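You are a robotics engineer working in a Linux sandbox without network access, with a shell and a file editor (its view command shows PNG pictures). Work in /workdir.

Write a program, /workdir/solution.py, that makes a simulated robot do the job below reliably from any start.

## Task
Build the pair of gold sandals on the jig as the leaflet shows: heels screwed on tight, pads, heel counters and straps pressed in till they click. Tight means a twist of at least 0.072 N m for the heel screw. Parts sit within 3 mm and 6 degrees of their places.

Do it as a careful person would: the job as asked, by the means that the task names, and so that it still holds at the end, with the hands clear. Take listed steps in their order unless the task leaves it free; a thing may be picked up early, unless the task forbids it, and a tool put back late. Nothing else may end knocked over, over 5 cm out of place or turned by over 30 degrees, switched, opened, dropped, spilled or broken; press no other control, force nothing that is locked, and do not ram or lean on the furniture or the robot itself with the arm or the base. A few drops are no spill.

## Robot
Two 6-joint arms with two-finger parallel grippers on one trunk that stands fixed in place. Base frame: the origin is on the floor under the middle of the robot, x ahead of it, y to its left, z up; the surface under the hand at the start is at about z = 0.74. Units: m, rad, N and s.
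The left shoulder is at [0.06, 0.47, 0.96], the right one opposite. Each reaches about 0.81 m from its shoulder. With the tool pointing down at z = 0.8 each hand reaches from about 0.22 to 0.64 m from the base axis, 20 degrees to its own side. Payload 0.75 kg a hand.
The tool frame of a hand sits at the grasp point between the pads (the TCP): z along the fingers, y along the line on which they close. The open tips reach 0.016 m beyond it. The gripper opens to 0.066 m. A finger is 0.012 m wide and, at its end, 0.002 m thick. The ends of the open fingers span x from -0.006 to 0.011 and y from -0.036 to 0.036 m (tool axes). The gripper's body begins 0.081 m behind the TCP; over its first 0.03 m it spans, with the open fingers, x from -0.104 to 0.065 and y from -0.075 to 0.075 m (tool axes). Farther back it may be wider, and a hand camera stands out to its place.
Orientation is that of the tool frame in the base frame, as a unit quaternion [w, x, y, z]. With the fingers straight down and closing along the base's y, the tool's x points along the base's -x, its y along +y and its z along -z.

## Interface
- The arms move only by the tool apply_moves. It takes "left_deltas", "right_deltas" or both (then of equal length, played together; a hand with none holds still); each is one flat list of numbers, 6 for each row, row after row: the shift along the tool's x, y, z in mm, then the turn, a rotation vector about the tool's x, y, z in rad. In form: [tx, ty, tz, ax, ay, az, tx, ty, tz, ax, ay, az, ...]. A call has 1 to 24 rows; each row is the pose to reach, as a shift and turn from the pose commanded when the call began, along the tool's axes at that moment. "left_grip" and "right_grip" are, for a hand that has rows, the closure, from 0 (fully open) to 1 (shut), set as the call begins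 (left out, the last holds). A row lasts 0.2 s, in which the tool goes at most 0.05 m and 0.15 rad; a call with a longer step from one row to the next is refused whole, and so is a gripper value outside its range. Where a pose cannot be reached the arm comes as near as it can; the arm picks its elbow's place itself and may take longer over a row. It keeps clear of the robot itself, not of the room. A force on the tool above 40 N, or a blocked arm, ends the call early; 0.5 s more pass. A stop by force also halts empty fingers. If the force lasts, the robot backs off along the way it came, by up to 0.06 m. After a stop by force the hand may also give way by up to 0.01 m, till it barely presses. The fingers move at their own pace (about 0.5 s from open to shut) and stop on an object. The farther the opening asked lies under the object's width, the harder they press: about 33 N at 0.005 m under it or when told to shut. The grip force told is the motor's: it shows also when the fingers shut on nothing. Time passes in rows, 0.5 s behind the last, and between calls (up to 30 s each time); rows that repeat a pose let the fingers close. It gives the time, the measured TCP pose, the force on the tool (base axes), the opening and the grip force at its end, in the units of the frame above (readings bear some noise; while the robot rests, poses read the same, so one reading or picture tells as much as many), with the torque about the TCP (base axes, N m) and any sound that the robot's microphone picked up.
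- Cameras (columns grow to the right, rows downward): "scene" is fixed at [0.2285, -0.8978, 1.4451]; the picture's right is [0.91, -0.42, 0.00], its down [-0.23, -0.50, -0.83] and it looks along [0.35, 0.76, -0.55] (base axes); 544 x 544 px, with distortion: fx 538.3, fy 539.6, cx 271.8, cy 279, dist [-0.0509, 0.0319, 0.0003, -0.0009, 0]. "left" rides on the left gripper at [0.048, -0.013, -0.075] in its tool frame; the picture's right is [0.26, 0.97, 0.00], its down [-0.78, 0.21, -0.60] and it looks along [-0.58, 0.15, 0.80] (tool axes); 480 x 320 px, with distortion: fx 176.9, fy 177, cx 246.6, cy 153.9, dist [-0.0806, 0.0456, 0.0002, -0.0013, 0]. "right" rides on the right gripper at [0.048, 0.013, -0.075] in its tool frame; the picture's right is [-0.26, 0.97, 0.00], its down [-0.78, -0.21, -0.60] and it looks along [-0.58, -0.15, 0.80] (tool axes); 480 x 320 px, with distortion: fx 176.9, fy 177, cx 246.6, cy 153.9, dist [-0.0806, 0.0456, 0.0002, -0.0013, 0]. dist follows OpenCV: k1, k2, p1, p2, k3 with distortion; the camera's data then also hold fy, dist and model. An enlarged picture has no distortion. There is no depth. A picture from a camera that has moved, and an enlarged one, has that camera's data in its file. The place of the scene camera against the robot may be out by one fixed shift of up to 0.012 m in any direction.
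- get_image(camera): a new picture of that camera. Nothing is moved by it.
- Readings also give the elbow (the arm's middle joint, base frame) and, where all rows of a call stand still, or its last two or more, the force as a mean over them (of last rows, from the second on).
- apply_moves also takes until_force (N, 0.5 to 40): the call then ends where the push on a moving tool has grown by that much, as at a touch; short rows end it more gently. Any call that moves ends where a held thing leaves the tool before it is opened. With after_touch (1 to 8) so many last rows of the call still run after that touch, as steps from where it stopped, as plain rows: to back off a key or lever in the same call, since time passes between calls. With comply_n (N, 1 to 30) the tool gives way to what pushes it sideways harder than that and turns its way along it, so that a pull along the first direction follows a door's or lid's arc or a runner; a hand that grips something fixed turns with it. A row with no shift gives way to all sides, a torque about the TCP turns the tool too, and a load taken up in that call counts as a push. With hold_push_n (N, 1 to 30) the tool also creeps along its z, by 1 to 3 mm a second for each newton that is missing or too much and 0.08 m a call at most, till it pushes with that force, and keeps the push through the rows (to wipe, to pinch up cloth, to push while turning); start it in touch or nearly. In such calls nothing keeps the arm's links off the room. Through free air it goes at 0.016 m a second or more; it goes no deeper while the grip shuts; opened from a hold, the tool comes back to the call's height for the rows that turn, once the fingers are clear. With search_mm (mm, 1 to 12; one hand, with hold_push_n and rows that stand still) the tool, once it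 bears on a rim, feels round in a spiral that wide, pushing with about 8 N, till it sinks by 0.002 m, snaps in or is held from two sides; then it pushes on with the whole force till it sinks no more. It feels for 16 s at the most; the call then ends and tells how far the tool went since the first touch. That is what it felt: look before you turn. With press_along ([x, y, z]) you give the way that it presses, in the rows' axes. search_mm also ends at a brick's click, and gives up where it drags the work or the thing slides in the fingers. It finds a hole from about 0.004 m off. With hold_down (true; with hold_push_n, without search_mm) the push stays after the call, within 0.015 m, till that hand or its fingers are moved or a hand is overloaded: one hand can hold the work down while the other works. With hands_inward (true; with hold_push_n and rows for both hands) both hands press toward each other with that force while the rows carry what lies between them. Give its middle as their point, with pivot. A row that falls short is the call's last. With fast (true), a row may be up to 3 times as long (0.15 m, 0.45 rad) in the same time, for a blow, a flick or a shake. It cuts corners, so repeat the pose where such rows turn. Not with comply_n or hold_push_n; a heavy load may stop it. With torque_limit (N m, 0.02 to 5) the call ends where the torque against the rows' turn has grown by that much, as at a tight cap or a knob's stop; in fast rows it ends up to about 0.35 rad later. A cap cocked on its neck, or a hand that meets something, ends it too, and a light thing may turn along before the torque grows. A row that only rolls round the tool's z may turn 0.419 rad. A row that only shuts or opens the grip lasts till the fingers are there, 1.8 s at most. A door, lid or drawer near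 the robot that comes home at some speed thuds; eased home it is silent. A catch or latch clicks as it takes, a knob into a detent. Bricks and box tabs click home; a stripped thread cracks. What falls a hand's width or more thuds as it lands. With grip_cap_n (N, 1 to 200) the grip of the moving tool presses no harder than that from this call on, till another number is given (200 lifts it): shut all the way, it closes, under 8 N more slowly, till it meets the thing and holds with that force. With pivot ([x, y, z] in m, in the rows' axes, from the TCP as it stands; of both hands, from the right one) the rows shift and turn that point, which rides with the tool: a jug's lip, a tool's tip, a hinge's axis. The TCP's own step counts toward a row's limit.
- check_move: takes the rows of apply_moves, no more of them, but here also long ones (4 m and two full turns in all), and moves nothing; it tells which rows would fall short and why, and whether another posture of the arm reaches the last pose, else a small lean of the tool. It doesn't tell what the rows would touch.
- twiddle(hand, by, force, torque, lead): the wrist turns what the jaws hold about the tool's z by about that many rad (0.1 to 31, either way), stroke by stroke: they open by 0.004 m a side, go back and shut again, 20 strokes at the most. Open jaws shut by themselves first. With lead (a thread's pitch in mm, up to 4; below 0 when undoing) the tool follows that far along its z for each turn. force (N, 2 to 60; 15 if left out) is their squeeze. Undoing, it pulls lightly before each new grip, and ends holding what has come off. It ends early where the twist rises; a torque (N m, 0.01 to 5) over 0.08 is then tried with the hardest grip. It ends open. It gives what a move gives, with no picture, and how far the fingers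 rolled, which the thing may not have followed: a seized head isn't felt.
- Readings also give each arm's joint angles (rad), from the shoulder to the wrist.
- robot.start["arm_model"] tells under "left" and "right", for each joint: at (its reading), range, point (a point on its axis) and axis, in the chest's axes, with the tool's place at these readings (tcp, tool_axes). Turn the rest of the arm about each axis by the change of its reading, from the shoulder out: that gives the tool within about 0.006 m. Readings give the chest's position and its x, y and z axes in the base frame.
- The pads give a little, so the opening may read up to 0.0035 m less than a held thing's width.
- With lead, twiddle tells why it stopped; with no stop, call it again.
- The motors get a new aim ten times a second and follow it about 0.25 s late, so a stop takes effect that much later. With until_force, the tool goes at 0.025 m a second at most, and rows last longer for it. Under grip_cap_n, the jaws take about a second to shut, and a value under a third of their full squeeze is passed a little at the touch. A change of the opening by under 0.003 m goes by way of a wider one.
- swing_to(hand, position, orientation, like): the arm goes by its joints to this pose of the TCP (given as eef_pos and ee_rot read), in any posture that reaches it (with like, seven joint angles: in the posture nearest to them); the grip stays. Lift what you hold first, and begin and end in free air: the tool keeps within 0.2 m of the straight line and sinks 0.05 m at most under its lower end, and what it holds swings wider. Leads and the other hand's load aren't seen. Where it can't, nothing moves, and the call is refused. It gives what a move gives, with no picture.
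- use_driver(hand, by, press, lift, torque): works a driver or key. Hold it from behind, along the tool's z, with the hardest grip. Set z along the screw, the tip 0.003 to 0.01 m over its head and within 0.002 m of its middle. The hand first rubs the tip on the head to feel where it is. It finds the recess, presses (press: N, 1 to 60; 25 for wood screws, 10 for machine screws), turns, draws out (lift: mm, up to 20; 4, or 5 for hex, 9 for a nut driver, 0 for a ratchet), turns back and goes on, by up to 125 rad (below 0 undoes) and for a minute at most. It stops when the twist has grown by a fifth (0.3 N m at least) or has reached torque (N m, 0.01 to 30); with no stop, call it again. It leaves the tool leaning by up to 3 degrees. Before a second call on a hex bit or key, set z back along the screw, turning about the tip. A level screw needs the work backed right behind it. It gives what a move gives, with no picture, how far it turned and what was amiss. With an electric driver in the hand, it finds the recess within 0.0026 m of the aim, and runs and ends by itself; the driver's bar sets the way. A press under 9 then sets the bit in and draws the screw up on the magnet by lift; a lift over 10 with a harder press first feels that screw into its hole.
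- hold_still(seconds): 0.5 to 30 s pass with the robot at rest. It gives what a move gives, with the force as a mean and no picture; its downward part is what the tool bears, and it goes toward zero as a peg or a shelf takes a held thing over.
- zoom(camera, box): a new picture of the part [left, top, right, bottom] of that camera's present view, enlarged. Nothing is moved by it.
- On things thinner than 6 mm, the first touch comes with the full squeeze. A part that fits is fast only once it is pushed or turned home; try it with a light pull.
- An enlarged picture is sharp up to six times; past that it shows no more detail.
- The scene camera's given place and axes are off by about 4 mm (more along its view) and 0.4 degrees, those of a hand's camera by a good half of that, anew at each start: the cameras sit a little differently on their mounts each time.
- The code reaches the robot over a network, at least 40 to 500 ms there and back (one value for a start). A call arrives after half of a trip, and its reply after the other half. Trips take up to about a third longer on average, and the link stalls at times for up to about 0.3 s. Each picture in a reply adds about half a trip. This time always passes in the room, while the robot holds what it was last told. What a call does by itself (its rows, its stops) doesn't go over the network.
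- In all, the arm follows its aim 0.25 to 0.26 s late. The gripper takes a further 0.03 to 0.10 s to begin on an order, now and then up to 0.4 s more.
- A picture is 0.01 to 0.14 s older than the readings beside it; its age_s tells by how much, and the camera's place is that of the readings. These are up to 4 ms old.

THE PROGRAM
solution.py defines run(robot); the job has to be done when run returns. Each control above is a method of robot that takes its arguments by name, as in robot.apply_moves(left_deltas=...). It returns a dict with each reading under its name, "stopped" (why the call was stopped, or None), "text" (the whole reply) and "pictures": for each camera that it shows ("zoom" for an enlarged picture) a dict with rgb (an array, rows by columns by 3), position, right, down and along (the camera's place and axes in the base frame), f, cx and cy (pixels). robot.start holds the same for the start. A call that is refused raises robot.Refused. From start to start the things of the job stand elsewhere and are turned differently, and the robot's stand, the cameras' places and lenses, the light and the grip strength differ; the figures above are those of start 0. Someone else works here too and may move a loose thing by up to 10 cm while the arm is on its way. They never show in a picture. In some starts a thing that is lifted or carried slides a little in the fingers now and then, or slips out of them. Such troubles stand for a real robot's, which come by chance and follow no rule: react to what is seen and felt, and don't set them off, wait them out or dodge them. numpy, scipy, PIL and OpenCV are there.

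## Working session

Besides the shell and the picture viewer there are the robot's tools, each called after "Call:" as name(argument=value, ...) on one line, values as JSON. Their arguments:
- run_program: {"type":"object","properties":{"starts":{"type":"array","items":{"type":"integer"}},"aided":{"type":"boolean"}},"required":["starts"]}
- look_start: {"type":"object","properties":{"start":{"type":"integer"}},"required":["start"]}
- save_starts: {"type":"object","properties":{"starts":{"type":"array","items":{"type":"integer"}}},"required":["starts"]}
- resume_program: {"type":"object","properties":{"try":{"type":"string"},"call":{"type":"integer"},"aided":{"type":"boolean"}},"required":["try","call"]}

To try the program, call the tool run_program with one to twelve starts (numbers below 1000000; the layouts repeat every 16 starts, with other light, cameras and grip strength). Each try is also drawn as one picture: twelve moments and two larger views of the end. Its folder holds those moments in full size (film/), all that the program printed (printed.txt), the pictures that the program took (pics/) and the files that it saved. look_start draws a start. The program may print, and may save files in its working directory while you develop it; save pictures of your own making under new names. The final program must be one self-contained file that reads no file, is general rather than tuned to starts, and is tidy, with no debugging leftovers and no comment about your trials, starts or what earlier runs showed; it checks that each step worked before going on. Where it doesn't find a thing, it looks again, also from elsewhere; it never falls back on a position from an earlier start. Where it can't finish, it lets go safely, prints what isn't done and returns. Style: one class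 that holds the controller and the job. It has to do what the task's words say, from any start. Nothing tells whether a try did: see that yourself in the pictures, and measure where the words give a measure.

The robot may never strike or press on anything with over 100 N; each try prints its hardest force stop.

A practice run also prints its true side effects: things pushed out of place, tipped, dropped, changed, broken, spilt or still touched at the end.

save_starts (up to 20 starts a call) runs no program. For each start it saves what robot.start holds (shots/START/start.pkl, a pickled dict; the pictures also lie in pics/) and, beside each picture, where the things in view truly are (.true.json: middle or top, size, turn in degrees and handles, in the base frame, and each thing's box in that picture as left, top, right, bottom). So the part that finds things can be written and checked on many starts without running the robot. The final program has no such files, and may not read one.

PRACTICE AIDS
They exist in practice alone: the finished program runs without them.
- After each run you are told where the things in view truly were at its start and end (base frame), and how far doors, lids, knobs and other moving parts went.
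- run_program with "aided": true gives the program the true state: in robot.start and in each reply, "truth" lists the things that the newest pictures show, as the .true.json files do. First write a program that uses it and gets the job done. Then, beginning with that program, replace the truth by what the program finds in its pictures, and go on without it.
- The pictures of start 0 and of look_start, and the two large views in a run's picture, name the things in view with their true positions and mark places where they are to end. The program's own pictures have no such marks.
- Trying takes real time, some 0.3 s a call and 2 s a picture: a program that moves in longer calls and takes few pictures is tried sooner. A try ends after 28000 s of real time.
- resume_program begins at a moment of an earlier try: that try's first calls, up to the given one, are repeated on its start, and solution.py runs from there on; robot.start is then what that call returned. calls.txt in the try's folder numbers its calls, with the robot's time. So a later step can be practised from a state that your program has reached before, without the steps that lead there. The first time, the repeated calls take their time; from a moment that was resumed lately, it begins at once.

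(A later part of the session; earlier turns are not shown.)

```bash
cd /workdir; cat src/m_handle.py | head -c 29000
```

```text
    # ------------------------------------------------------------ handling

    def attach(self, arm, part):
        hang(part, node(tool_at(arm, arm.joints)))
        arm.held = part

    def detach(self, arm):
        hang(arm.held, None)
        arm.held = None

    def close_in(self, arm, part, grasp):
        """Bring the open fingers to their place on a part, after a last look at where it is."""
        tool, giver = world(part) @ grasp.tool[0], self.holder(part)
        arm.opening = grasp.opening[0]
        self.approach(arm, tool @ pose(-0.045 * EZ), tool, arm.opening)
        if self.measure(self.glance([arm], part), part, (1.5, 1.5) if giver else ((1.5, 1.5, 0.4), 1.5)) < SEEN:
            part.in_doubt = True
            raise RuntimeError("the %s is not where it was" % part.kind.name)
        tool = world(part) @ grasp.tool[0]
        self.glide(arm, tool @ pose(-0.02 * EZ))
        self.settle(arm, tool @ pose(-0.016 * EZ), (1.5, 1.5), tries=2)
        return tool

    def pinch_part(self, arm, part, grasp):
        """Shut the fingers on a part, and see that they hold something of its width."""
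        part.missed.append(grasp.tool[0])
        tool = self.close_in(arm, part, grasp)
        self.glide(arm, shifted(tool, MM * EZ), 0.004)
        self.settle(arm, tool, (0.8, 0.7))
        self.grip(arm, 0)
        if max(0.8 * MM, 0.5 * grasp.width[0] - 2 * MM) < arm.gap < grasp.width[0] + 4 * MM:
            part.missed.pop()
            return
        part.in_doubt = True
        self.grip(arm, arm.opening)
        self.back_off(arm)
        raise RuntimeError("the fingers missed the " + part.kind.name)

    def measure_in_hand(self, arm):
        """Find out how a part sits in the fingers, with the other camera too if need be."""
        part = arm.held
        views = self.glance([arm], part)
        if self.measure(views, part, (1.5, 6), reaches=(24, 14, 8, 4)) < RECOGNISED:
            point = middle_of(part)
            views += self.inspect(point, 1.2 * part.shape.radius + 0.015, 2, part,
                                  [unit(views[0].camera.local[:3, 3] - point)])
            if self.measure(views, part, (4, 15), reaches=(24, 14, 8, 4)) < RECOGNISED:
                found = recognise(views, self.bodies(part), [part.kind], point)
                if found.share < SEEN:
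                    self.put_down(arm)
                    raise RuntimeError("the %s sits askew in the fingers" % part.kind.name)
                part.local = inv(part.parent.local) @ found.local
        part.in_doubt = False

    def pick(self, arm, part, grasp):
        self.pinch_part(arm, part, grasp)
        self.attach(arm, part)
        tool = tool_at(arm, arm.joints)
        self.glide(arm, shifted(tool, 0.012 * EZ), 0.003)
        self.follow(arm, [self.raised(arm, arm.joints, tool[2, 3] + rise) for rise in (0.025, 0.045)], 0.012)
        self.measure_in_hand(arm)

    def hand_over(self, taker, part, grasp, frame):
        giver = self.other(taker)
        self.approach(giver, frame @ inv(part.local), frame @ inv(part.local))
        self.measure_in_hand(giver)
        self.pinch_part(taker, part, grasp)
        self.detach(giver)
        self.attach(taker, part)
        self.grip(giver, giver.opening)
        self.back_off(giver, 0.055)
        self.park(giver)
        self.measure_in_hand(taker)

    def free_spot(self, arm):
        """A pose on the board for what the arm holds, upright or with its top towards the arm."""
        part, grasp, side = arm.held, self.present_grasp(arm), SIDE[arm.hand]
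        if part.kind.name.endswith("sole") and not any(other.parent is part for other in self.parts):
            stand = STANDS[part.kind.name.split()[0]]
            if (room(carried(stand, part.shape.balls), self.known(part), 0.01) > 3 * MM
                    and effort(arm, grasp, stand[None], self.bodies(part)).min() < np.inf):
                return stand
        turns = np.vstack([[pose(turn=EZ * angle) for angle in around(12)], ALL_TURNS]) @ pose(-part.shape.middle)
        frames = np.array([shifted(turn, (x, side * y, (MAT_TOP - 1) * MM - lowest(carried(turn, part.shape.balls))))
                           for x in (-0.12, -0.02, 0.05, 0.1) for y in (0.16, 0.21, 0.34) for turn in turns])
        wanted = unit(arm.base[:3, 3] - frames[:, :3, 3])
        cost = (strain(arm, frames @ grasp.tool[0]) - 0.7 * np.sum(frames[:, :3, 2] * wanted, 1)
                - (frames[:, 2, 2] > 0.999) + 0.3 * RANDOM.random(len(frames)))
        for k in np.argsort(cost)[:min(600, np.sum(cost < np.inf))]:
            balls = carried(shifted(frames[k], 6 * MM * EZ), part.shape.balls)
            if (np.all(np.abs(balls[:, :2]) < MAT_HALF) and room(balls, self.bodies(part), 0.01) > 4 * MM
                    and room(balls, self.bodies(part, self.table, self.board), 0.02) > 0.012
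                    and effort(arm, grasp, frames[k][None], self.bodies(part)).min() < np.inf):
                return frames[k]
        raise RuntimeError("no room to put the %s down" % part.kind.name)

    def put_down(self, arm):
        part, tool = arm.held, self.free_spot(arm) @ inv(arm.held.local)
        self.approach(arm, shifted(tool, 0.04 * EZ), tool)
        self.glide(arm, tool, 0.006)
        self.detach(arm)
        part.in_doubt = True
        self.grip(arm, arm.opening)
        self.back_off(arm)

    def fetch(self, part, goal):
        """Get a part into a hand that can put it in. Gives that arm."""
        for _ in range(6):
            arm = self.holder(part)
            if arm is not None and self.goal_costs(arm, part, self.present_grasp(arm), goal)[0][0] < PASS_COST + 2:
                return arm
            cost, run = self.plan(part, goal)
            if arm is None and run:
                self.pick(run[0][0], part, run[0][1])
            elif len(run) > 1:
                self.hand_over(run[1][0], part, *run[1][1:])
            elif cost < np.inf:
                return arm
            else:
                break
        part.in_doubt = True
        if self.holder(part) is not None:
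            part.missed.append(inv(part.local))
            self.put_down(self.holder(part))
        raise RuntimeError("no way to bring the %s to its place" % part.kind.name)

    # ------------------------------------------------------------ fitting

    def marks(self, step, side):
        """The things against which the part of a step is lined up."""
        return [self.jig] + ([] if step == "heel" else [self.shoes[side]["heel" if step == "sole" else "sole"]])

    def gauge(self, arms, part, step, side, doubt=(3, 6)):
        """Measure a part against its shoe. Gives its seat, turned as the part is."""
        lead, radius = apply(world(part), part.kind.lead), min(part.shape.radius + 0.012, 0.05)
        views = [self.snap(arm, lead + 0.25 * radius * EZ, radius) for arm in arms]
        if step == "sole":
            views += self.glance(arms, part)
        if self.measure(views, part, doubt, self.marks(step, side)) < SEEN:
            part.in_doubt = True
            raise RuntimeError("the %s is not seen where it should be" % part.kind.name)
        return self.nearest_seat(part, step, side)

    def nearest_seat(self, part, step, side):
        seat = min(self.seat(step, side) @ part.kind.turns, key=lambda frame: apart(frame, world(part))[1])
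        return seat @ pose(turn=rotvec(inv(seat) @ world(part)) * EZ * (len(part.kind.turns) > 2))

    def insert(self, arm, part, step, side):
        """Put a held part into its place and let go of it there."""
        kind, above = part.kind, (part.kind.entry + 9 * MM) * EZ
        seat = self.goal_costs(arm, part, self.present_grasp(arm), self.seat(step, side))[1][0]
        self.approach(arm, shifted(seat, above + 0.025 * EZ) @ inv(part.local), seat @ inv(part.local))
        self.measure_in_hand(arm)
        self.glide(arm, shifted(seat, above + 3 * MM * EZ) @ inv(part.local))
        spots = kind.lead + np.outer((0, 1, -1), min(kind.shape.radius / 2, 0.02) * EY)
        arms = self.watch(arm, apply(seat, np.vstack([spots + kind.entry * EZ, spots + above])), part)
        for aside in ((0, 0), (0, 0), (0.7, 0), (-0.35, 0.6), (-0.35, -0.6)):
            for _ in range(3):
                seat = self.gauge(arms, part, step, side)
                wrong = offset(world(part) @ pose(kind.lead), shifted(seat, above) @ pose(kind.lead))
                if np.hypot(*wrong[:2]) < 2.5 * MM and wrong[2] > -3 * MM and np.linalg.norm(wrong[3:]) < 2 * DEG:
                    break
                self.glide(arm, shifted(seat, above) @ inv(part.local), 0.004)
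            tool = shifted(seat, np.r_[aside, 0] * MM) @ inv(part.local)
            height = self.creep(arm, tool, apply(part.local, kind.lead), kind.entry, kind.proud + 0.2 * MM)
            if part.fast or height < max(kind.entry - 2.5 * MM, 3 * MM) - 0.4 * kind.proud:
                break
            self.glide(arm, shifted(tool_at(arm, arm.joints), above - height * EZ), 0.004)
        else:
            part.missed.append(inv(part.local))
            self.put_down(arm)
            raise RuntimeError("the %s does not go in" % kind.name)
        if part.fast or step in CLICKING and central(self.present_grasp(arm), kind.lead)[0]:
            self.bear_down(arm, part)
        self.detach(arm)
        if step == "screw":
            part.local = seat
        self.grip(arm, arm.opening)
        self.back_off(arm)
        self.check(arms, part, step, side)

    def bear_down(self, arm, part):
        """Press on a part harder and harder till it clicks. A light push stays, for letting go.

        A pad comes off again under a small shove, so the arm stirs no more than it must on it.
        """
        start, force = tool_at(arm, arm.joints), -1
        while force < 20 and not part.fast and apart(tool_at(arm, arm.joints), start)[0] < 5 * MM:
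            force += 3
            self.push(arm, force, apply(world(part), part.kind.lead))
        if force > 5 or part.kind.name != "pad":
            self.push(arm, 3.5, apply(world(part), part.kind.lead))

    def accept(self, part, step, side, leniency=1.0):
        """Count a part as put in if it sits in its place. From the screw on, all ride on the sole."""
        shoe, wrong = self.shoes[side], offset(world(part), self.nearest_seat(part, step, side))
        sizes = np.abs([np.hypot(*wrong[:2]) / MM, wrong[2] / MM, np.hypot(*wrong[3:5]) / DEG, wrong[5] / DEG])
        if self.holder(part) is not None or np.any(sizes / leniency > FITS[step]):
            return False
        shoe[step], part.fast = part, part.fast or step in ("heel", "sole")
        for name in shoe.keys() - {"sole"} if "screw" in shoe else ():
            hang(shoe[name], shoe["sole"])
        return True

    def check(self, arms, part, step, side):
        """See that a part has clicked or at least sits in its place; if not, it counts as loose."""
        self.shoes[side].pop(step, None)
        if part.fast:
            part.local, part.parent = self.nearest_seat(part, step, side), None
        else:
            self.gauge(arms, part, step, side, (1.5, 3))
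        if not self.accept(part, step, side):
            raise RuntimeError("the %s does not sit right" % part.kind.name)

    def touch(self, arm, tool, distance=0.03):
        """Set the shut fingertips on something, coming along the fingers from a distance."""
        arm.opening = 2 * MM
        self.approach(arm, shifted(tool, 7 * MM * EZ) @ pose(-distance * EZ), tool, arm.opening)
        self.glide(arm, shifted(tool, 7 * MM * EZ))
        self.creep(arm, tool, TIP, 0, -3 * MM)

    def press(self, step, side):
        """Press a part that stands in its holes till it clicks."""
        part = self.shoes[side][step]
        ways = part.kind.presses
        own = ways.cost + sum(1.0 * alike(ways, tool) for tool in part.missed)
        costs = np.array([own + effort(arm, ways, world(part)[None], self.bodies(part))[0]
                          for arm in self.arms.values()])
        if costs.min() == np.inf:
            raise RuntimeError("no way to press the " + step)
        hand, k = np.unravel_index(costs.argmin(), costs.shape)
        arm, way = self.arms[HANDS[hand]], ways[[k]]
        part.missed.append(way.tool[0])
        if way.width[0] > 0:
            self.pinch_part(arm, part, way)
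            self.bear_down(arm, part)
            self.grip(arm, arm.opening)
        else:
            self.touch(arm, world(part) @ way.tool[0])
            self.bear_down(arm, part)
            # The shoulder alone lifts the tips without dragging them.
            self.send(arm, [arm.aim - (0, 0.09, 0, 0, 0, 0)])
        self.back_off(arm)
        self.check(self.watch(arm, middle_of(part)[None], part), part, step, side)
        if not part.fast:
            raise RuntimeError("the %s has not clicked in" % step)

    def over_screw(self, screw):
        """The arm that stands best on a screw, upright but not stretched, and the axes of its tool there."""
        best = (np.inf,)
        for lean, arm in itertools.product(np.arange(15), self.free_arms(middle_of(screw))):
            outward = unit((middle_of(screw) - arm.base[:3, 3]) * (1, 1, 0))
            axes = rot(np.cross(outward, EZ) * lean * DEG) @ facing(-EZ, np.cross(EZ, outward))
            joints = joints_for(arm, np.array([pose(middle_of(screw) + rise * EZ, axes) @ pose(-SPINDLE)
                                               for rise in (0, 0.02)]))
            cost = (lean / 5) ** 2 + (max(0.95 - joints[0, 2], 0) / 0.2) ** 2
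            if leeway(joints).min() > 0.02 and cost < best[0]:
                best = (cost, arm, axes)
        if best[0] == np.inf:
            raise RuntimeError("the screw is out of reach")
        return best[1:]

    def steady(self, arm, side):
        """Hold the front of a sole down with the shut fingertips, if the other arm leaves room."""
        sole, ways, other = self.shoes[side]["sole"], pokes(TOE_TOP), self.other(arm)
        frames = world(sole) @ [pose(x * MM * EX) for x in (140, 165)]
        cost = (ways.cost + effort(arm, ways, frames, self.bodies(sole))).ravel()
        tools, there = (frames[:, None] @ ways.tool).reshape(-1, 4, 4), arm_balls(other, other.joints)
        for k in np.flatnonzero(cost < LAST_RESORT):
            clear = between(arm_balls(arm, joints_for(arm, tools[k])), there)
            cost[k] += 100 * max(0.05 - clear, 0) + overdrawn(clear - 0.026, MM)
        tool = tools[cost.argmin()]
        before = joints_for(arm, shifted(tool, 7 * MM * EZ) @ pose(-0.07 * EZ))
        if cost.min() < LAST_RESORT and self.route(arm, before) is None:
            self.park(arm)
        if cost.min() < LAST_RESORT and self.route(arm, before) is not None:
            self.touch(arm, tool, 0.07)
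            self.push(arm, 6, apply(tool, TIP))
            arm.task = "steadying"

    def screw_hole(self, side):
        return apply(world(self.shoes[side]["sole"]), SEAT_TOP * MM * EZ)

    def find_head(self, arms, side):
        """Measure where a screw's head is now. Gives a close picture of its top."""
        screw = self.shoes[side]["screw"]
        screw.local[2, 3] = SEAT_TOP * MM + max(RUN_DOWN - screw.turned, 0) * THREAD
        views = [self.snap(arm, world(screw)[:3, 3], 0.03) for arm in arms]
        self.measure(views, screw, ((1.2, 1.2, 0.3), 0.5), self.marks("screw", side))
        close = self.snap(arms[0], world(screw)[:3, 3])
        close.camera = views[0].camera
        return head_patch(close, screw)

    def on_screw(self, arm, axes, side, height):
        """The tool's pose with its tips so high over the sole, and its last joint as it is."""
        place = np.r_[world(self.shoes[side]["screw"])[:2, 3], self.screw_hole(side)[2] + height]
        joints = np.r_[joints_for(arm, pose(place, axes) @ pose(-SPINDLE))[:5], arm.joints[5]]
        return pose(place, tool_at(arm, joints)[:3, :3]) @ pose(-SPINDLE)

    def take_head(self, arm, axes, side):
        """Set the fingertips on the sole round a screw's head and shut them. Tells whether they hold it.

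        They keep the sole pressed down, lest the thread drag the heel round under it, and a little
        along their own lean, lest they tip the shoe.
        """
        self.settle(arm, self.on_screw(arm, axes, side, OVER_HEAD), (2, 2.5), SPINDLE, 2)
        tool = self.on_screw(arm, axes, side, 0)
        self.creep(arm, tool, SPINDLE, 2 * MM, -4 * MM)
        across, along, _ = self.miss(arm, tool, SPINDLE)[:3] * (1, 1, 0) @ tool[:3, :3]
        print("      off %.1f %.1f" % (across / MM, along / MM))  # DEV
        if abs(across) > 2 * MM or abs(along) > 3 * MM:
            return False
        centred = arm.joints + small_move(arm, self.miss(arm, tool, SPINDLE) * (1, 1, 0, 0, 0, 0), SPINDLE)
        way = 1.3 * axes[:, 2] * (1, 1, 0) + 0.04 * EX - EZ
        self.follow(arm, [centred], 0.004, force=8 * way, point=apply(tool, SPINDLE))
        self.grip(arm, 0)
        self.follow(arm, [centred], 0.004, force=13 * way, point=apply(tool, SPINDLE))
        return 6 * MM < arm.gap < 11 * MM

    def stroke(self, arm, axes, side):
        """Turn a screw with one grip of its head. Gives how far the fingers turned."""
        screw, by = self.shoes[side]["screw"], 0.0
        start, length, seating = next_stroke(arm.hand, screw)
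        self.roll(arm, start)
        # For seating, the tips bear on the toe's side of the head, if the arm reaches that far.
        leant = self.on_screw(arm, rot(EY * (axes[0, 2] + 1.5 * DEG)) @ axes, side, OVER_HEAD)
        seating = seating and joints_for(arm, leant)[2] > 0.55
        if seating:
            self.glide(arm, leant, 0.004)
        if self.take_head(arm, leant[:3, :3] if seating else axes, side):
            start = rolled(arm)
            # The robot ends the move if the head slips out of the fingers.
            with contextlib.suppress(RuntimeError):
                self.roll(arm, start + length)
            by, screw.fast = rolled(arm) - start, False
        screw.turned += by
        print("      %.1f 0 %.1f" % (screw.turned, arm.gap / MM), self.near("screw", screw), self.near("heel", screw)[1:])  # DEV
        self.follow(arm, [arm.joints], 0.004, arm.opening)
        self.glide(arm, self.on_screw(arm, axes, side, OVER_HEAD), 0.004)
        if not arm.aim_known:
            self.swing(arm, arm.joints)
        self.roll(arm, LOOKING_ROLL)
        return by

    def tighten(self, side):
        """Run a screw down with the fingers, till its cross has twice stayed behind their hardest grip.

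        The twist at which they slip lies well over the one asked for.
        """
        screw = self.shoes[side]["screw"]
        arm, axes = self.over_screw(screw)
        over = pose(world(screw)[:3, 3], axes) @ pose(-SPINDLE)
        arm.task, arm.opening, helper, self.shaken = "turning", 0.018, self.other(arm), True
        self.approach(arm, shifted(over, 0.016 * EZ), over, arm.opening)
        self.roll(arm, LOOKING_ROLL)
        self.settle(arm, self.on_screw(arm, axes, side, OVER_HEAD), (2, 2.5), SPINDLE, 2)
        shank = self.screw_hole(side) + np.outer((2, 5, 8), MM * EZ)
        arms = self.watch(arm, shank, screw)
        head, slips = self.find_head(arms, side), 0
        print("      lean %.0f" % (math.acos(min(-axes[2, 2], 1)) / DEG))  # DEV
        if np.hypot(*axes[:2, 2]) > TIPPING_LEAN:
            self.steady(helper, side)
        for _ in range(22):
            by = self.stroke(arm, axes, side)
            before, head = head, self.find_head(arms[:1] if helper.task else arms, side)
            slips += abs(by - SHORT_STROKE) < 0.2 and unturned(before, head)
            if slips == 2 or screw.turned > RUN_DOWN + 9:
                break
        self.back_off(arm, 0.025)
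        if helper.task:
            self.back_off(helper, 0.08)
            arms = self.watch(arm, shank, screw)
        arm.task = helper.task = None
        self.gauge(arms, screw, "screw", side, ((1.5, 1.5, 3), 1))
        proud = screw.local[2, 3] - SEAT_TOP * MM
        if slips < 2 or proud > 1.3 * MM:
            screw.turned = RUN_DOWN - proud / THREAD
            raise RuntimeError("the screw does not get tight")
        screw.local, screw.fast, screw.turned = pose(SEAT_TOP * MM * EZ), True, RUN_DOWN + 1.6

    def centre_screw(self, side):
        """A pad won't stay on a screw that is off the middle of its hole: take it off and seat the screw anew."""
        pad = self.shoes[side].pop("pad")
        pad.missed.clear()
        self.put_down(self.fetch(pad, self.seat("pad", side)))
        self.tighten(side)

    # ------------------------------------------------------------ the job

    def undone(self):
        """The steps that are left, in the leaflet's order, each with the shoes that need it."""
        left = [(step, [side for side, shoe in self.shoes.items() if step not in shoe or not shoe[step].fast])
                for step in STEPS]
        return [(step, sides) for step, sides in left if sides]

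    def free_hands(self):
        """After a mishap, take note of what has been dropped and bring the hands into free air."""
        for arm in self.arms.values():
            if arm.held is not None and arm.held.fast:
                self.detach(arm)
        for arm in filter(dropped, self.arms.values()):
            part, middle = arm.held, middle_of(arm.held)
            self.detach(arm)
            floor = support(middle[None], [body for body in self.known(part) if CREAM in body.shape.paint])[0]
            part.local, part.in_doubt = shifted(part.local, (floor + 0.012 - middle[2]) * EZ), True
        for arm in sorted(self.arms.values(), key=lambda arm: arm.held is not None):
            arm.task = None
            if arm.held is None and self.clearance(arm, arm_balls(arm, arm.joints), 0.02)[:2].min() < 0.008:
                self.grip(arm, arm.opening)
                self.back_off(arm)
            if not arm.aim_known:
                tool = tool_at(arm, arm.joints)
                self.follow(arm, [self.raised(arm, arm.joints, tool[2, 3] + rise) for rise in (0.015, 0.04)], 0.006)
                self.swing(arm, arm.joints)

    def get_ready(self):
        """Make sure of whatever is in doubt, and of the parts for the next step."""
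        self.free_hands()
        for side in HANDS:
            if self.shaken and "sole" in self.shoes[side]:
                self.look_over(side)
        self.shaken = False
        for part in [part for part in self.parts if part.in_doubt]:
            if self.holder(part) is None:
                self.find_again(part)
            else:
                self.measure_in_hand(self.holder(part))
        if any(kind.name.endswith(step) for kind in self.missing() for step, _ in self.undone()[:1]):
            self.search_bench()

    def advance(self):
        """Do the next thing that the leaflet asks for."""
        step, sides = self.undone()[0]
        begun = [side for side in sides if step in self.shoes[side]]
        laden = [arm for arm in self.arms.values()
                 if arm.held is not None and (begun or not arm.held.kind.name.endswith(step))]
        if laden:
            self.put_down(laden[0])
        elif begun and step == "screw":
            self.tighten(begun[0])
        elif begun and step == "pad" and len(self.shoes[begun[0]][step].missed) > 3:
            self.centre_screw(begun[0])
        elif begun:
            self.press(step, begun[0])
        elif not any(self.accept(part, step, side) for side in sides for part in self.spare(step)):
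            side, part = self.choose(step, sides)
            self.insert(self.fetch(part, self.seat(step, side)), part, step, side)

    def start_up(self):
        self.find_board()
        for arm in self.arms.values():
            self.survey(arm)
        for arm in self.arms.values():
            self.swing(arm, arm.joints)

    def build(self):
        """Work through the leaflet, and look the shoes over after each mishap and at the end."""
        self.start_up()
        mishaps = collections.Counter()
        while self.undone() or self.shaken:
            try:
                self.get_ready()
                if self.undone():
                    self.advance()
                    self.shaken = self.shaken or not self.undone()
            except self.troubles as trouble:
                print("Mishap:", trouble)
                self.mishap()  # DEV
                self.shaken = True
                mishaps[len(self.undone())] += 1
                if max(mishaps.values()) > PATIENCE:
                    raise

    def run(self):
        try:
            self.build()
        except self.troubles as trouble:
            print("Giving up:", trouble)
        for arm in self.arms.values():
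            with contextlib.suppress(*self.troubles):
                self.free_hands()
                if arm.held is not None:
                    self.put_down(arm)
                self.park(arm)
        for step, sides in self.undone():
            print("Not done: %s of the %s sandal" % (step, " and the ".join(sides)))


def run(robot):
    Cobbler(robot).run()
```

```bash
cd /workdir; cat src/k_see.py src/l_choose.py
```

```text
    # ------------------------------------------------------------ looking

    def blinds(self, arm, joints):
        """The arm's parts, as things that block a view."""
        tool = tool_at(arm, joints)
        shoulder, _, elbow, wrist = apply(shifted(arm.base, arm.bias[12:]),
                                          chain(arm.hand, joints + arm.bias[:6])[2][:4])
        return ([node(tool @ pose(EY * side * arm.gap / 2), shape=shape)
                 for side, shape in zip((1, -1), self.limbs.fingers)]
                + [node(tool, shape=self.limbs.palm), node(tool @ mount_of(arm), shape=self.limbs.lens)]
                + [node(pose(a, facing(unit(b - a), EY + 0.1 * EX)), shape=self.limbs.link)
                   for a, b in ((shoulder, elbow), (elbow, wrist))])

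    def snap(self, arm, point=None, radius=0.0):
        """A picture from a hand's camera: all of it, or enlarged round a point."""
        camera = tool_at(arm, arm.joints) @ mount_of(arm)
        lens = self.robot.start["pictures"][arm.hand]
        size = np.array(lens["rgb"].shape[1::-1])
        middle = half = size / 2
        if point is not None:
            seen = apply(inv(camera), point)
            scale = lens["f"] / max(seen[2], 0.02)
            half = half * np.clip(radius * scale / half[1], 1 / 6, 1)
            middle = np.clip(seen[:2] * scale * 0.985 + (lens["cx"], lens["cy"]), half, size - half)
        box = [int(v) for v in np.round(np.r_[middle - half, middle + half])]
        picture = self.robot.zoom(camera=arm.hand, box=box)["pictures"]["zoom"]
        view = make_view(picture, node(camera), self.blinds(self.other(arm), self.other(arm).joints))
        view.blinds += [node(inv(camera) @ own.local, view.camera, own.shape) for own in self.blinds(arm, arm.joints)]
        view.joints = arm.joints
        balance(view, self.bodies())
        return view

    def lock_on(self, view, pivot, sigma):
        """Move a view's camera till the colours of the board lie where the picture shows them."""
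        grid = np.stack(np.meshgrid(np.arange(-0.195, 0.2, 0.012), np.arange(-0.47, 0.47, 0.012)), -1)
        rays = unit(level(grid.reshape(-1, 2), 0) - 5 * EZ)
        depth, paint, _ = cast(5 * EZ, rays, self.bodies())
        plain = np.isin(paint, (TABLE, MAT, JIG, WHITE, WOOD, CREAM))
        step = search_pose(view, 5 * EZ + rays[plain] * depth[plain, None], paint[plain], pivot, sigma)
        view.camera.local = inv(nudged(pose(pivot), step) @ pose(-pivot)) @ view.camera.local
        balance(view, self.bodies())

    def find_board(self):
        """Place the board against the robot, roughly, with the scene camera."""
        height, width = self.robot.start["pictures"]["scene"]["rgb"].shape[:2]
        picture = self.robot.zoom(camera="scene", box=[0, 0, width, height])["pictures"]["zoom"]
        camera = pose(picture["position"], facing(unit(picture["along"]), picture["down"]))
        view = make_view(picture, node(shifted(camera, -TABLE_HEIGHT * EZ)))
        grid = np.stack(np.meshgrid(np.arange(0.1, 0.9, 0.01), np.arange(-0.7, 0.7, 0.01)), -1)
        grid = level(grid.reshape(-1, 2), 0)
        green = lookup(paint_maps(view, [MAT], 1)[0], project(view, grid)[0]) > 0.6
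        if green.sum() < 300:
            raise RuntimeError("the kit's board is not in sight")
        view.camera.local = shifted(view.camera.local, -np.percentile(grid[green], (3, 97), 0).mean(0))
        self.lock_on(view, np.zeros(3), (0.03, 0.04, 1e-4, 1e-4, 1e-4, 0.1))
        fit([view], self.landmarks(), self.bodies(), [loose(view.camera, spread((25, 25, 5), (0.3, 0.3, 1.5)))])
        for arm in self.arms.values():
            base = view.camera.local @ inv(camera)
            middle, turn = inv(base)[:3, 3], rot(EZ * rotvec(base)[2])
            arm.base = pose(turn @ (shoulder_of(arm.hand) - (*middle[:2], TABLE_HEIGHT)), turn)

    def landmarks(self):
        return [self.board, self.jig] + [p for p in self.known() if p.kind.name.endswith("sole") and not p.parent]

    def survey(self, arm):
        """A whole picture, from which the arm also learns how far out its readings are."""
        view = self.snap(arm)
        known = len(arm.sightings)
        if known < 2:
            self.lock_on(view, tool_at(arm, arm.joints)[:3, 3], [0.012] * 3 + [0.05] * 3)
        doubt, reaches = (spread(10, 3), (10, 5, 4)) if known < 4 else (spread(2, 0.6), (5, 4))
        result = fit([view], self.landmarks(), self.bodies(), [loose(view.camera, doubt)], reaches)
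        if result.found.sum() > 200:
            doubt = 4 * result.covariance[0] + np.linalg.inv(spread(0.3, 0.08))
            arm.sightings.append((arm.joints, view.camera.local, np.linalg.inv(doubt)))
            calibrate(arm)
        return view

    def look_from(self, arm, point, azimuth, height, distance):
        """Bring the camera as near as can be to this way of looking at a point."""
        wanted = heading(azimuth) * math.cos(height) + EZ * math.sin(height)
        tool = self.viewpoint(arm, point, lambda towards, far: 20 * abs(far - distance) - 10 * towards @ wanted)
        if tool is not None:
            self.travel(arm, tool, WIDEST)
        return tool is not None

    def scan(self, arm, stops):
        """From each of these ways of looking, a whole picture and its four quarters enlarged."""
        wholes, quarters = [], []
        for x, y, azimuth, height in stops:
            if self.look_from(arm, (x, y, 0.03), azimuth, height, 0.25 if len(arm.sightings) > 2 else 0.31):
                wholes.append(self.survey(arm))
                eye, rays = sight(wholes[-1], wholes[-1].size * list(itertools.product((0.25, 0.75), repeat=2)))
                quarters += [self.snap(arm, point, 0.46 * project(wholes[-1], point)[1]) for point in eye + rays]
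            for view in wholes + quarters:
                view.smooth, view.camera.local = None, tool_at(arm, view.joints) @ mount_of(arm)
        return wholes, quarters

    def viewpoint(self, arm, points, liking, subject=None):
        """The best tool pose from which the camera sees these points, or None.

        liking(towards, distance) is the cost of looking from each direction and distance.
        """
        points = np.reshape(points, (-1, 3))
        azimuth, height, distance, roll = (v.ravel() for v in np.meshgrid(
            around(24), np.arange(15, 90, 14) * DEG, (0.16, 0.2, 0.25, 0.31, 0.38, 0.46), around(16)))
        towards = np.c_[np.cos(azimuth) * np.cos(height), np.sin(azimuth) * np.cos(height), np.sin(height)]
        cameras = np.tile(np.eye(4), (len(roll), 1, 1))
        cameras[:, :3, 3] = points.mean(0) + towards * distance[:, None]
        cameras[:, :3, :3] = (facing(-towards, -EZ) @ Rotation.from_rotvec(np.outer(roll, EZ)).as_matrix()
                              @ rot(-0.35 * EX))
        tools = cameras @ inv(mount_of(arm))
        joints = joints_for(arm, tools)
        cost = liking(towards, distance) + 0.25 * np.abs(joints - arm.joints).max(1)
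        good = np.flatnonzero((leeway(joints) > 0.08) & (cost < np.inf))
        hands = carried(tools[good], hand_balls(WIDEST))
        good = good[(lowest(hands) > CRUISING) & (off_trunk(arm, hands) > 0.02)]
        other, best = self.other(arm), (np.inf, None)
        around_it = self.bodies(subject) + self.blinds(other, other.joints)
        for k in good[np.argsort(cost[good])][:400]:
            if cost[k] > best[0]:
                break
            things, arms, _ = self.clearance(arm, arm_balls(arm, joints[k]), 0.03)
            if things > 0.025 and arms > 0.045:
                eye = cameras[k, :3, 3]
                depth = cast(eye, unit(points - eye), around_it + self.blinds(arm, joints[k])[:2])[0]
                hidden = np.mean(depth < np.linalg.norm(points - eye, axis=1) - 3 * MM)
                if cost[k] + 4 * hidden < best[0] and self.route(arm, joints[k]) is not None:
                    best = (cost[k] + 4 * hidden, tools[k])
        return best[1]

    def inspect(self, point, radius, count, subject=None, seen=()):
        """Enlarged pictures of a place from different sides, also from those in seen."""
        points = point + 0.4 * radius * np.array([0 * EX, EX, -EX, EY, -EY])
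        views, seen = [], list(seen)

        def liking(towards, distance):
            again = sum(np.maximum(towards @ way, 0) ** 2 + 0.4 * (towards[:, :2] @ way[:2]) ** 2 for way in seen)
            return 5 * abs(towards[:, 2] - 0.65) + 8 * np.maximum(distance, 3.2 * radius - distance) + 2.5 * again

        for arm in self.free_arms(point):
            while len(views) < count:
                tool = self.viewpoint(arm, points, liking, subject)
                if tool is None:
                    break
                self.travel(arm, tool, WIDEST)
                views.append(self.snap(arm, point, radius))
                seen.append(unit(views[-1].camera.local[:3, 3] - point))
        return views

    def free_arms(self, point):
        """The arms that hold nothing, the nearer to a point first; the other gets out of its way."""
        arms = sorted((arm for arm in self.arms.values() if arm.held is None),
                      key=lambda arm: np.linalg.norm(arm.base[:3, 3] - point))
        if len(arms) > 1 and np.linalg.norm((tool_at(arms[1], arms[1].joints)[:3, 3] - point)[:2]) < 0.25:
            self.park(arms[1])
        return arms

    def watch(self, arm, points, subject):
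        """Bring the other hand's camera to look across this arm's work. Gives the arms that see it."""
        other = self.other(arm)
        own = unit((tool_at(arm, arm.joints) @ mount_of(arm))[:3, 3] - points.mean(0))

        def liking(towards, distance):
            return 5 * abs(towards[:, 2] - 0.45) + 6 * distance + 3 * (towards @ own) ** 2

        tool = None if other.held is not None else self.viewpoint(other, points, liking, subject)
        if tool is None:
            return [arm]
        self.travel(other, tool, WIDEST)
        return [arm, other]

    def measure(self, views, part, doubt=(3, 6), marks=(), reaches=(16, 8, 4)):
        """Fit a part to pictures, and to the marks in them. Gives the share of its outline found."""
        free = [loose(part, spread(*doubt))]
        free += [loose(mark, spread((0.7, 0.7, 0.2), (0.2, 0.2, 0.5))) for mark in marks if among(mark, self.parts)]
        free += [loose(view.camera, spread(1, 0.15) if marks else spread(0.4, 0.08)) for view in views]
        result = fit(views, [part, *marks], self.bodies(), free, reaches)
        share = result.found[0] / (result.shown[0] + 8)
        if share < SEEN:
            for item in free:
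                item.frame.local = item.about
        return share

    def glance(self, arms, part):
        return [self.snap(arm, middle_of(part), part.shape.radius + 0.01) for arm in arms]

    # ------------------------------------------------------------ finding

    def missing(self):
        """The kinds of which a part has yet to be found."""
        return [kind for name, kind in self.kinds.items()
                if sum(part.kind is kind for part in self.known()) < (1 if "sole" in name else 2)]

    def guesses(self, point, kinds):
        """Poses near a point that a part of these kinds may well have: its last, or that of an open seat."""
        step, sides = self.undone()[0]
        found = [(part.kind, world(part)) for part in self.parts if part.lost and among(part.kind, kinds)]
        found += [(kind, self.seat(step, side)) for side in sides for kind in kinds if kind.name == step]
        return [(kind, frame) for kind, frame in found
                if np.linalg.norm(apply(frame, kind.shape.middle) - point) < 0.03]

    def examine(self, point, kinds):
        """Look closely at a place, and take note of a part of these kinds if one lies there."""
        views = self.inspect(point, 0.011 + 1.2 * max(kind.shape.radius for kind in kinds), 3)
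        found = recognise(views, self.bodies(), kinds, point, self.guesses(point, kinds)) if len(views) > 1 else None
        if found is not None and found.share > RECOGNISED and not any(
                np.linalg.norm(middle_of(part) - middle_of(found)) < 6 * MM
                for part in self.known() if part.kind is found.kind):
            return self.add_part(found.kind.name, found.local)
        return None

    def comb(self, views, low, high):
        """Examine the places at which pictures of a stretch of the bench hint at missing parts."""
        votes, empty, count = poll(views, self.bodies(), low, high), [], len(self.known())
        for _ in range(16):
            kinds = [kind for kind in self.missing() if kind.name not in SPECKS]
            points = [point for point in lumps(votes, self.bodies())
                      if all(np.linalg.norm(point - other) > 0.015 for other in empty)]
            if not kinds or not points:
                break
            point = min(points, key=lambda point: room(level([point], 0), self.known(), 0.03) < 0.022)
            if self.examine(point, kinds) is None:
                empty.append(point)
        for kind in (kind for kind in self.missing() if kind.name in SPECKS):
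            if len(self.known()) > count:
                votes = poll(views, self.bodies(), low, high)
            for point in specks(votes, SPECKS[kind.name])[:14]:
                if among(kind, self.missing()):
                    self.examine(point, [kind])

    def search_bench(self):
        """Look over the whole bench for the leaflet and for all parts that are missing, each time from elsewhere."""
        wholes, quarters = [], []
        for arm in filter(idle, self.arms.values()):
            side = SIDE[arm.hand]
            views = self.scan(arm, [(x, side * y, side * (azimuth + 1.1 * self.searches), height)
                                    for x, y, azimuth, height in TOUR])
            wholes, quarters = wholes + views[0], quarters + views[1]
            self.park(arm)
        frame = None if self.searches else find_leaflet(wholes, self.bodies(self.leaflet))
        if frame is not None:
            self.leaflet.local, self.leaflet.shape = frame, leaflet_shape(220)
        self.searches += 1
        self.comb(quarters, *BENCH)

    def find_again(self, part):
        """Look for a part where it was last, and then round about."""
        point, part.lost, part.in_doubt = middle_of(part), True, False
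        if self.examine(point, [part.kind]) is None:
            stops = [(*point[:2], azimuth, 1.0) for azimuth in around(4)]
            self.comb(self.scan(self.free_arms(point)[0], stops)[1], *np.clip(point[:2] + [[-0.16], [0.16]], *BENCH))

    def look_over(self, side):
        """See that a shoe still stands in its place; if not, its sole counts as loose, with all that is on it."""
        sole = self.shoes[side]["sole"]
        for count in (2, 3):
            views = self.inspect(middle_of(sole), 0.14, count, sole)
            sole.in_doubt = self.measure(views, sole, (3, 3), [self.jig], (24, 14, 8, 4)) < SEEN
            if not sole.in_doubt and self.accept(sole, "sole", side, 1.5):
                return
        self.shoes[side].pop("sole").fast = False

    # ------------------------------------------------------------ planning

    def goal_costs(self, arm, part, grasps, goal):
        """For each grasp, the cost of putting the part in with it, and the part's best pose for that."""
        frames = shifted(goal, (part.kind.proud + (len(grasps) == 1) * 2 * MM) * EZ) @ part.kind.turns
        if len(frames) > 2:
            best = np.argmin(strain(arm, frames[:, None] @ grasps.tool)
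                             + 0.08 * np.abs(joints_for(arm, frames[:, None] @ grasps.tool)[..., 5]), 0)
            turned = holds(part.kind.turns[best] @ grasps.tool, grasps.width, grasps.opening, grasps.cost)
            cost = effort(arm, turned, frames[:1], self.bodies(part))[0]
        else:
            cost = effort(arm, grasps, frames, self.bodies(part))
            best, cost = cost.argmin(0), cost.min(0)
        return cost, goal @ part.kind.turns[best]

    def plan(self, part, goal):
        """The cheapest run of grasps, passed from hand to hand, that takes a part to its goal.

        Gives its cost and, for each grasp, the arm, the grasp and where the part is when taken.
        Where there is none, the cost is infinite and the run merely picks the part up.
        """
        grasps, bodies, holder = part.kind.grasps, self.bodies(part), self.holder(part)
        riders = [other for other in self.known() if other.parent is part]
        if holder is not None:
            grasps = np.concatenate([self.present_grasp(holder), grasps]).view(np.recarray)
        own = grasps.cost + sum(1.5 * alike(grasps, tool) for tool in part.missed)
        ends, picks, pool = {}, {}, assorted(grasps, own, 160, 0.55)
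        for hand, arm in self.arms.items():
            ends[hand], picks[hand] = self.goal_costs(arm, part, grasps, goal)[0], own + np.inf
            if holder is None:
                picks[hand] = own + effort(arm, grasps, resting(part)[None], bodies + riders)[0]
            elif holder is arm:
                picks[hand][0], ends[hand][0] = 0, self.goal_costs(arm, part, grasps[:1], goal)[0][0]
            for cost, count in ((picks[hand] + ends[hand], 1), (picks[hand], 16), (own + ends[hand], 24)):
                pool += assorted(grasps, cost, count, 0.4)
        pool, queue, seen, order = np.unique(pool), [], set(), itertools.count()

        def consider(cost, run):
            hand, k, _ = run[-1]
            least = cost + min(ends[hand][k], PASS_COST + 1 + min(ends[OTHER[hand]].min(), PASS_COST + 1))
            if least < np.inf and (hand, k) not in seen:
                heapq.heappush(queue, (least, next(order), cost, run))

        for hand, k in itertools.product(HANDS, pool):
            consider(picks[hand][k], [(hand, k, world(part))])
        hand = min(HANDS, key=lambda hand: picks[hand].min())
        best = (np.inf, [(hand, picks[hand].argmin(), world(part))] if picks[hand].min() < np.inf else [])
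        while queue and queue[0][0] < best[0] - 0.5:
            cost, run = heapq.heappop(queue)[2:]
            hand, k, frame = run[-1]
            if (hand, k) in seen:
                continue
            if frame is None:
                giver, given = self.arms[OTHER[hand]], grasps[[run[-2][1]]]
                more, frame = meeting(giver, given, self.arms[hand], grasps[[k]], bodies)
                consider(cost + more, run[:-1] + [(hand, k, frame)])
                continue
            seen.add((hand, k))
            if cost + ends[hand][k] < best[0]:
                best = (cost + ends[hand][k], run)
            for j, more in zip(pool, jostling(grasps[[k]], grasps[pool], own[pool])):
                consider(cost + PASS_COST + more, run + [(OTHER[hand], j, None)])
        return best[0], [(self.arms[hand], grasps[[k]], frame) for hand, k, frame in best[1]]

    def holder(self, part):
        return next((arm for arm in self.arms.values() if arm.held is part), None)

    def present_grasp(self, arm):
        return holds([inv(arm.held.local)], [arm.gap], [arm.opening], [0.0])

    def seat(self, step, side):
        """Where the part of a step belongs, going by the parts under it as they were measured."""
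        shoe, frame = self.shoes[side], pose(np.array([SOCKET_X, SIDE[side] * SOCKET_Y, JIG_TOP]) * MM)
        if step == "sole" and "screw" not in shoe:
            dowel = self.kinds[side + " sole"].lead
            return shifted(frame, (apply(world(shoe["heel"]), dowel) - apply(frame, dowel)) * (1, 1, 0))
        return frame if step in ("heel", "sole") else world(shoe["sole"]) @ self.kinds[step].seat

    def spare(self, step):
        """The parts for a step that are not in a shoe, the left before the right."""
        used = [part for shoe in self.shoes.values() for part in shoe.values()]
        return sorted((part for part in self.known() if part.kind.name.endswith(step) and not among(part, used)),
                      key=lambda part: (part.kind.name, -middle_of(part)[1]))

    def choose(self, step, sides):
        """Of the shoes that still need this step, the one to do first and the loose part for it."""
        parts = self.spare(step)
        if len(parts) < len(sides):
            raise RuntimeError("a part is missing: " + step)
        best = (np.inf, [(sides[0], parts[0], 0.0, [])])
        for order in (parts, parts[::-1])[:len(sides) // 2 * (1 if step == "sole" else 2)]:
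            if best[0] > 2 * PASS_COST:
                jobs = [(side, part, *self.plan(part, self.seat(step, side))) for side, part in zip(sides, order)]
                best = min(best, (sum(min(job[2], 99) for job in jobs), jobs), key=lambda pair: pair[0])
        # A part in the hand goes first, then one that an arm has to carry across the other shoe.
        return max(best[1], key=lambda job: (self.holder(job[1]) is not None, bool(job[3]),
                                             bool(job[3]) and job[3][-1][0].hand != job[0]))[:2]
```

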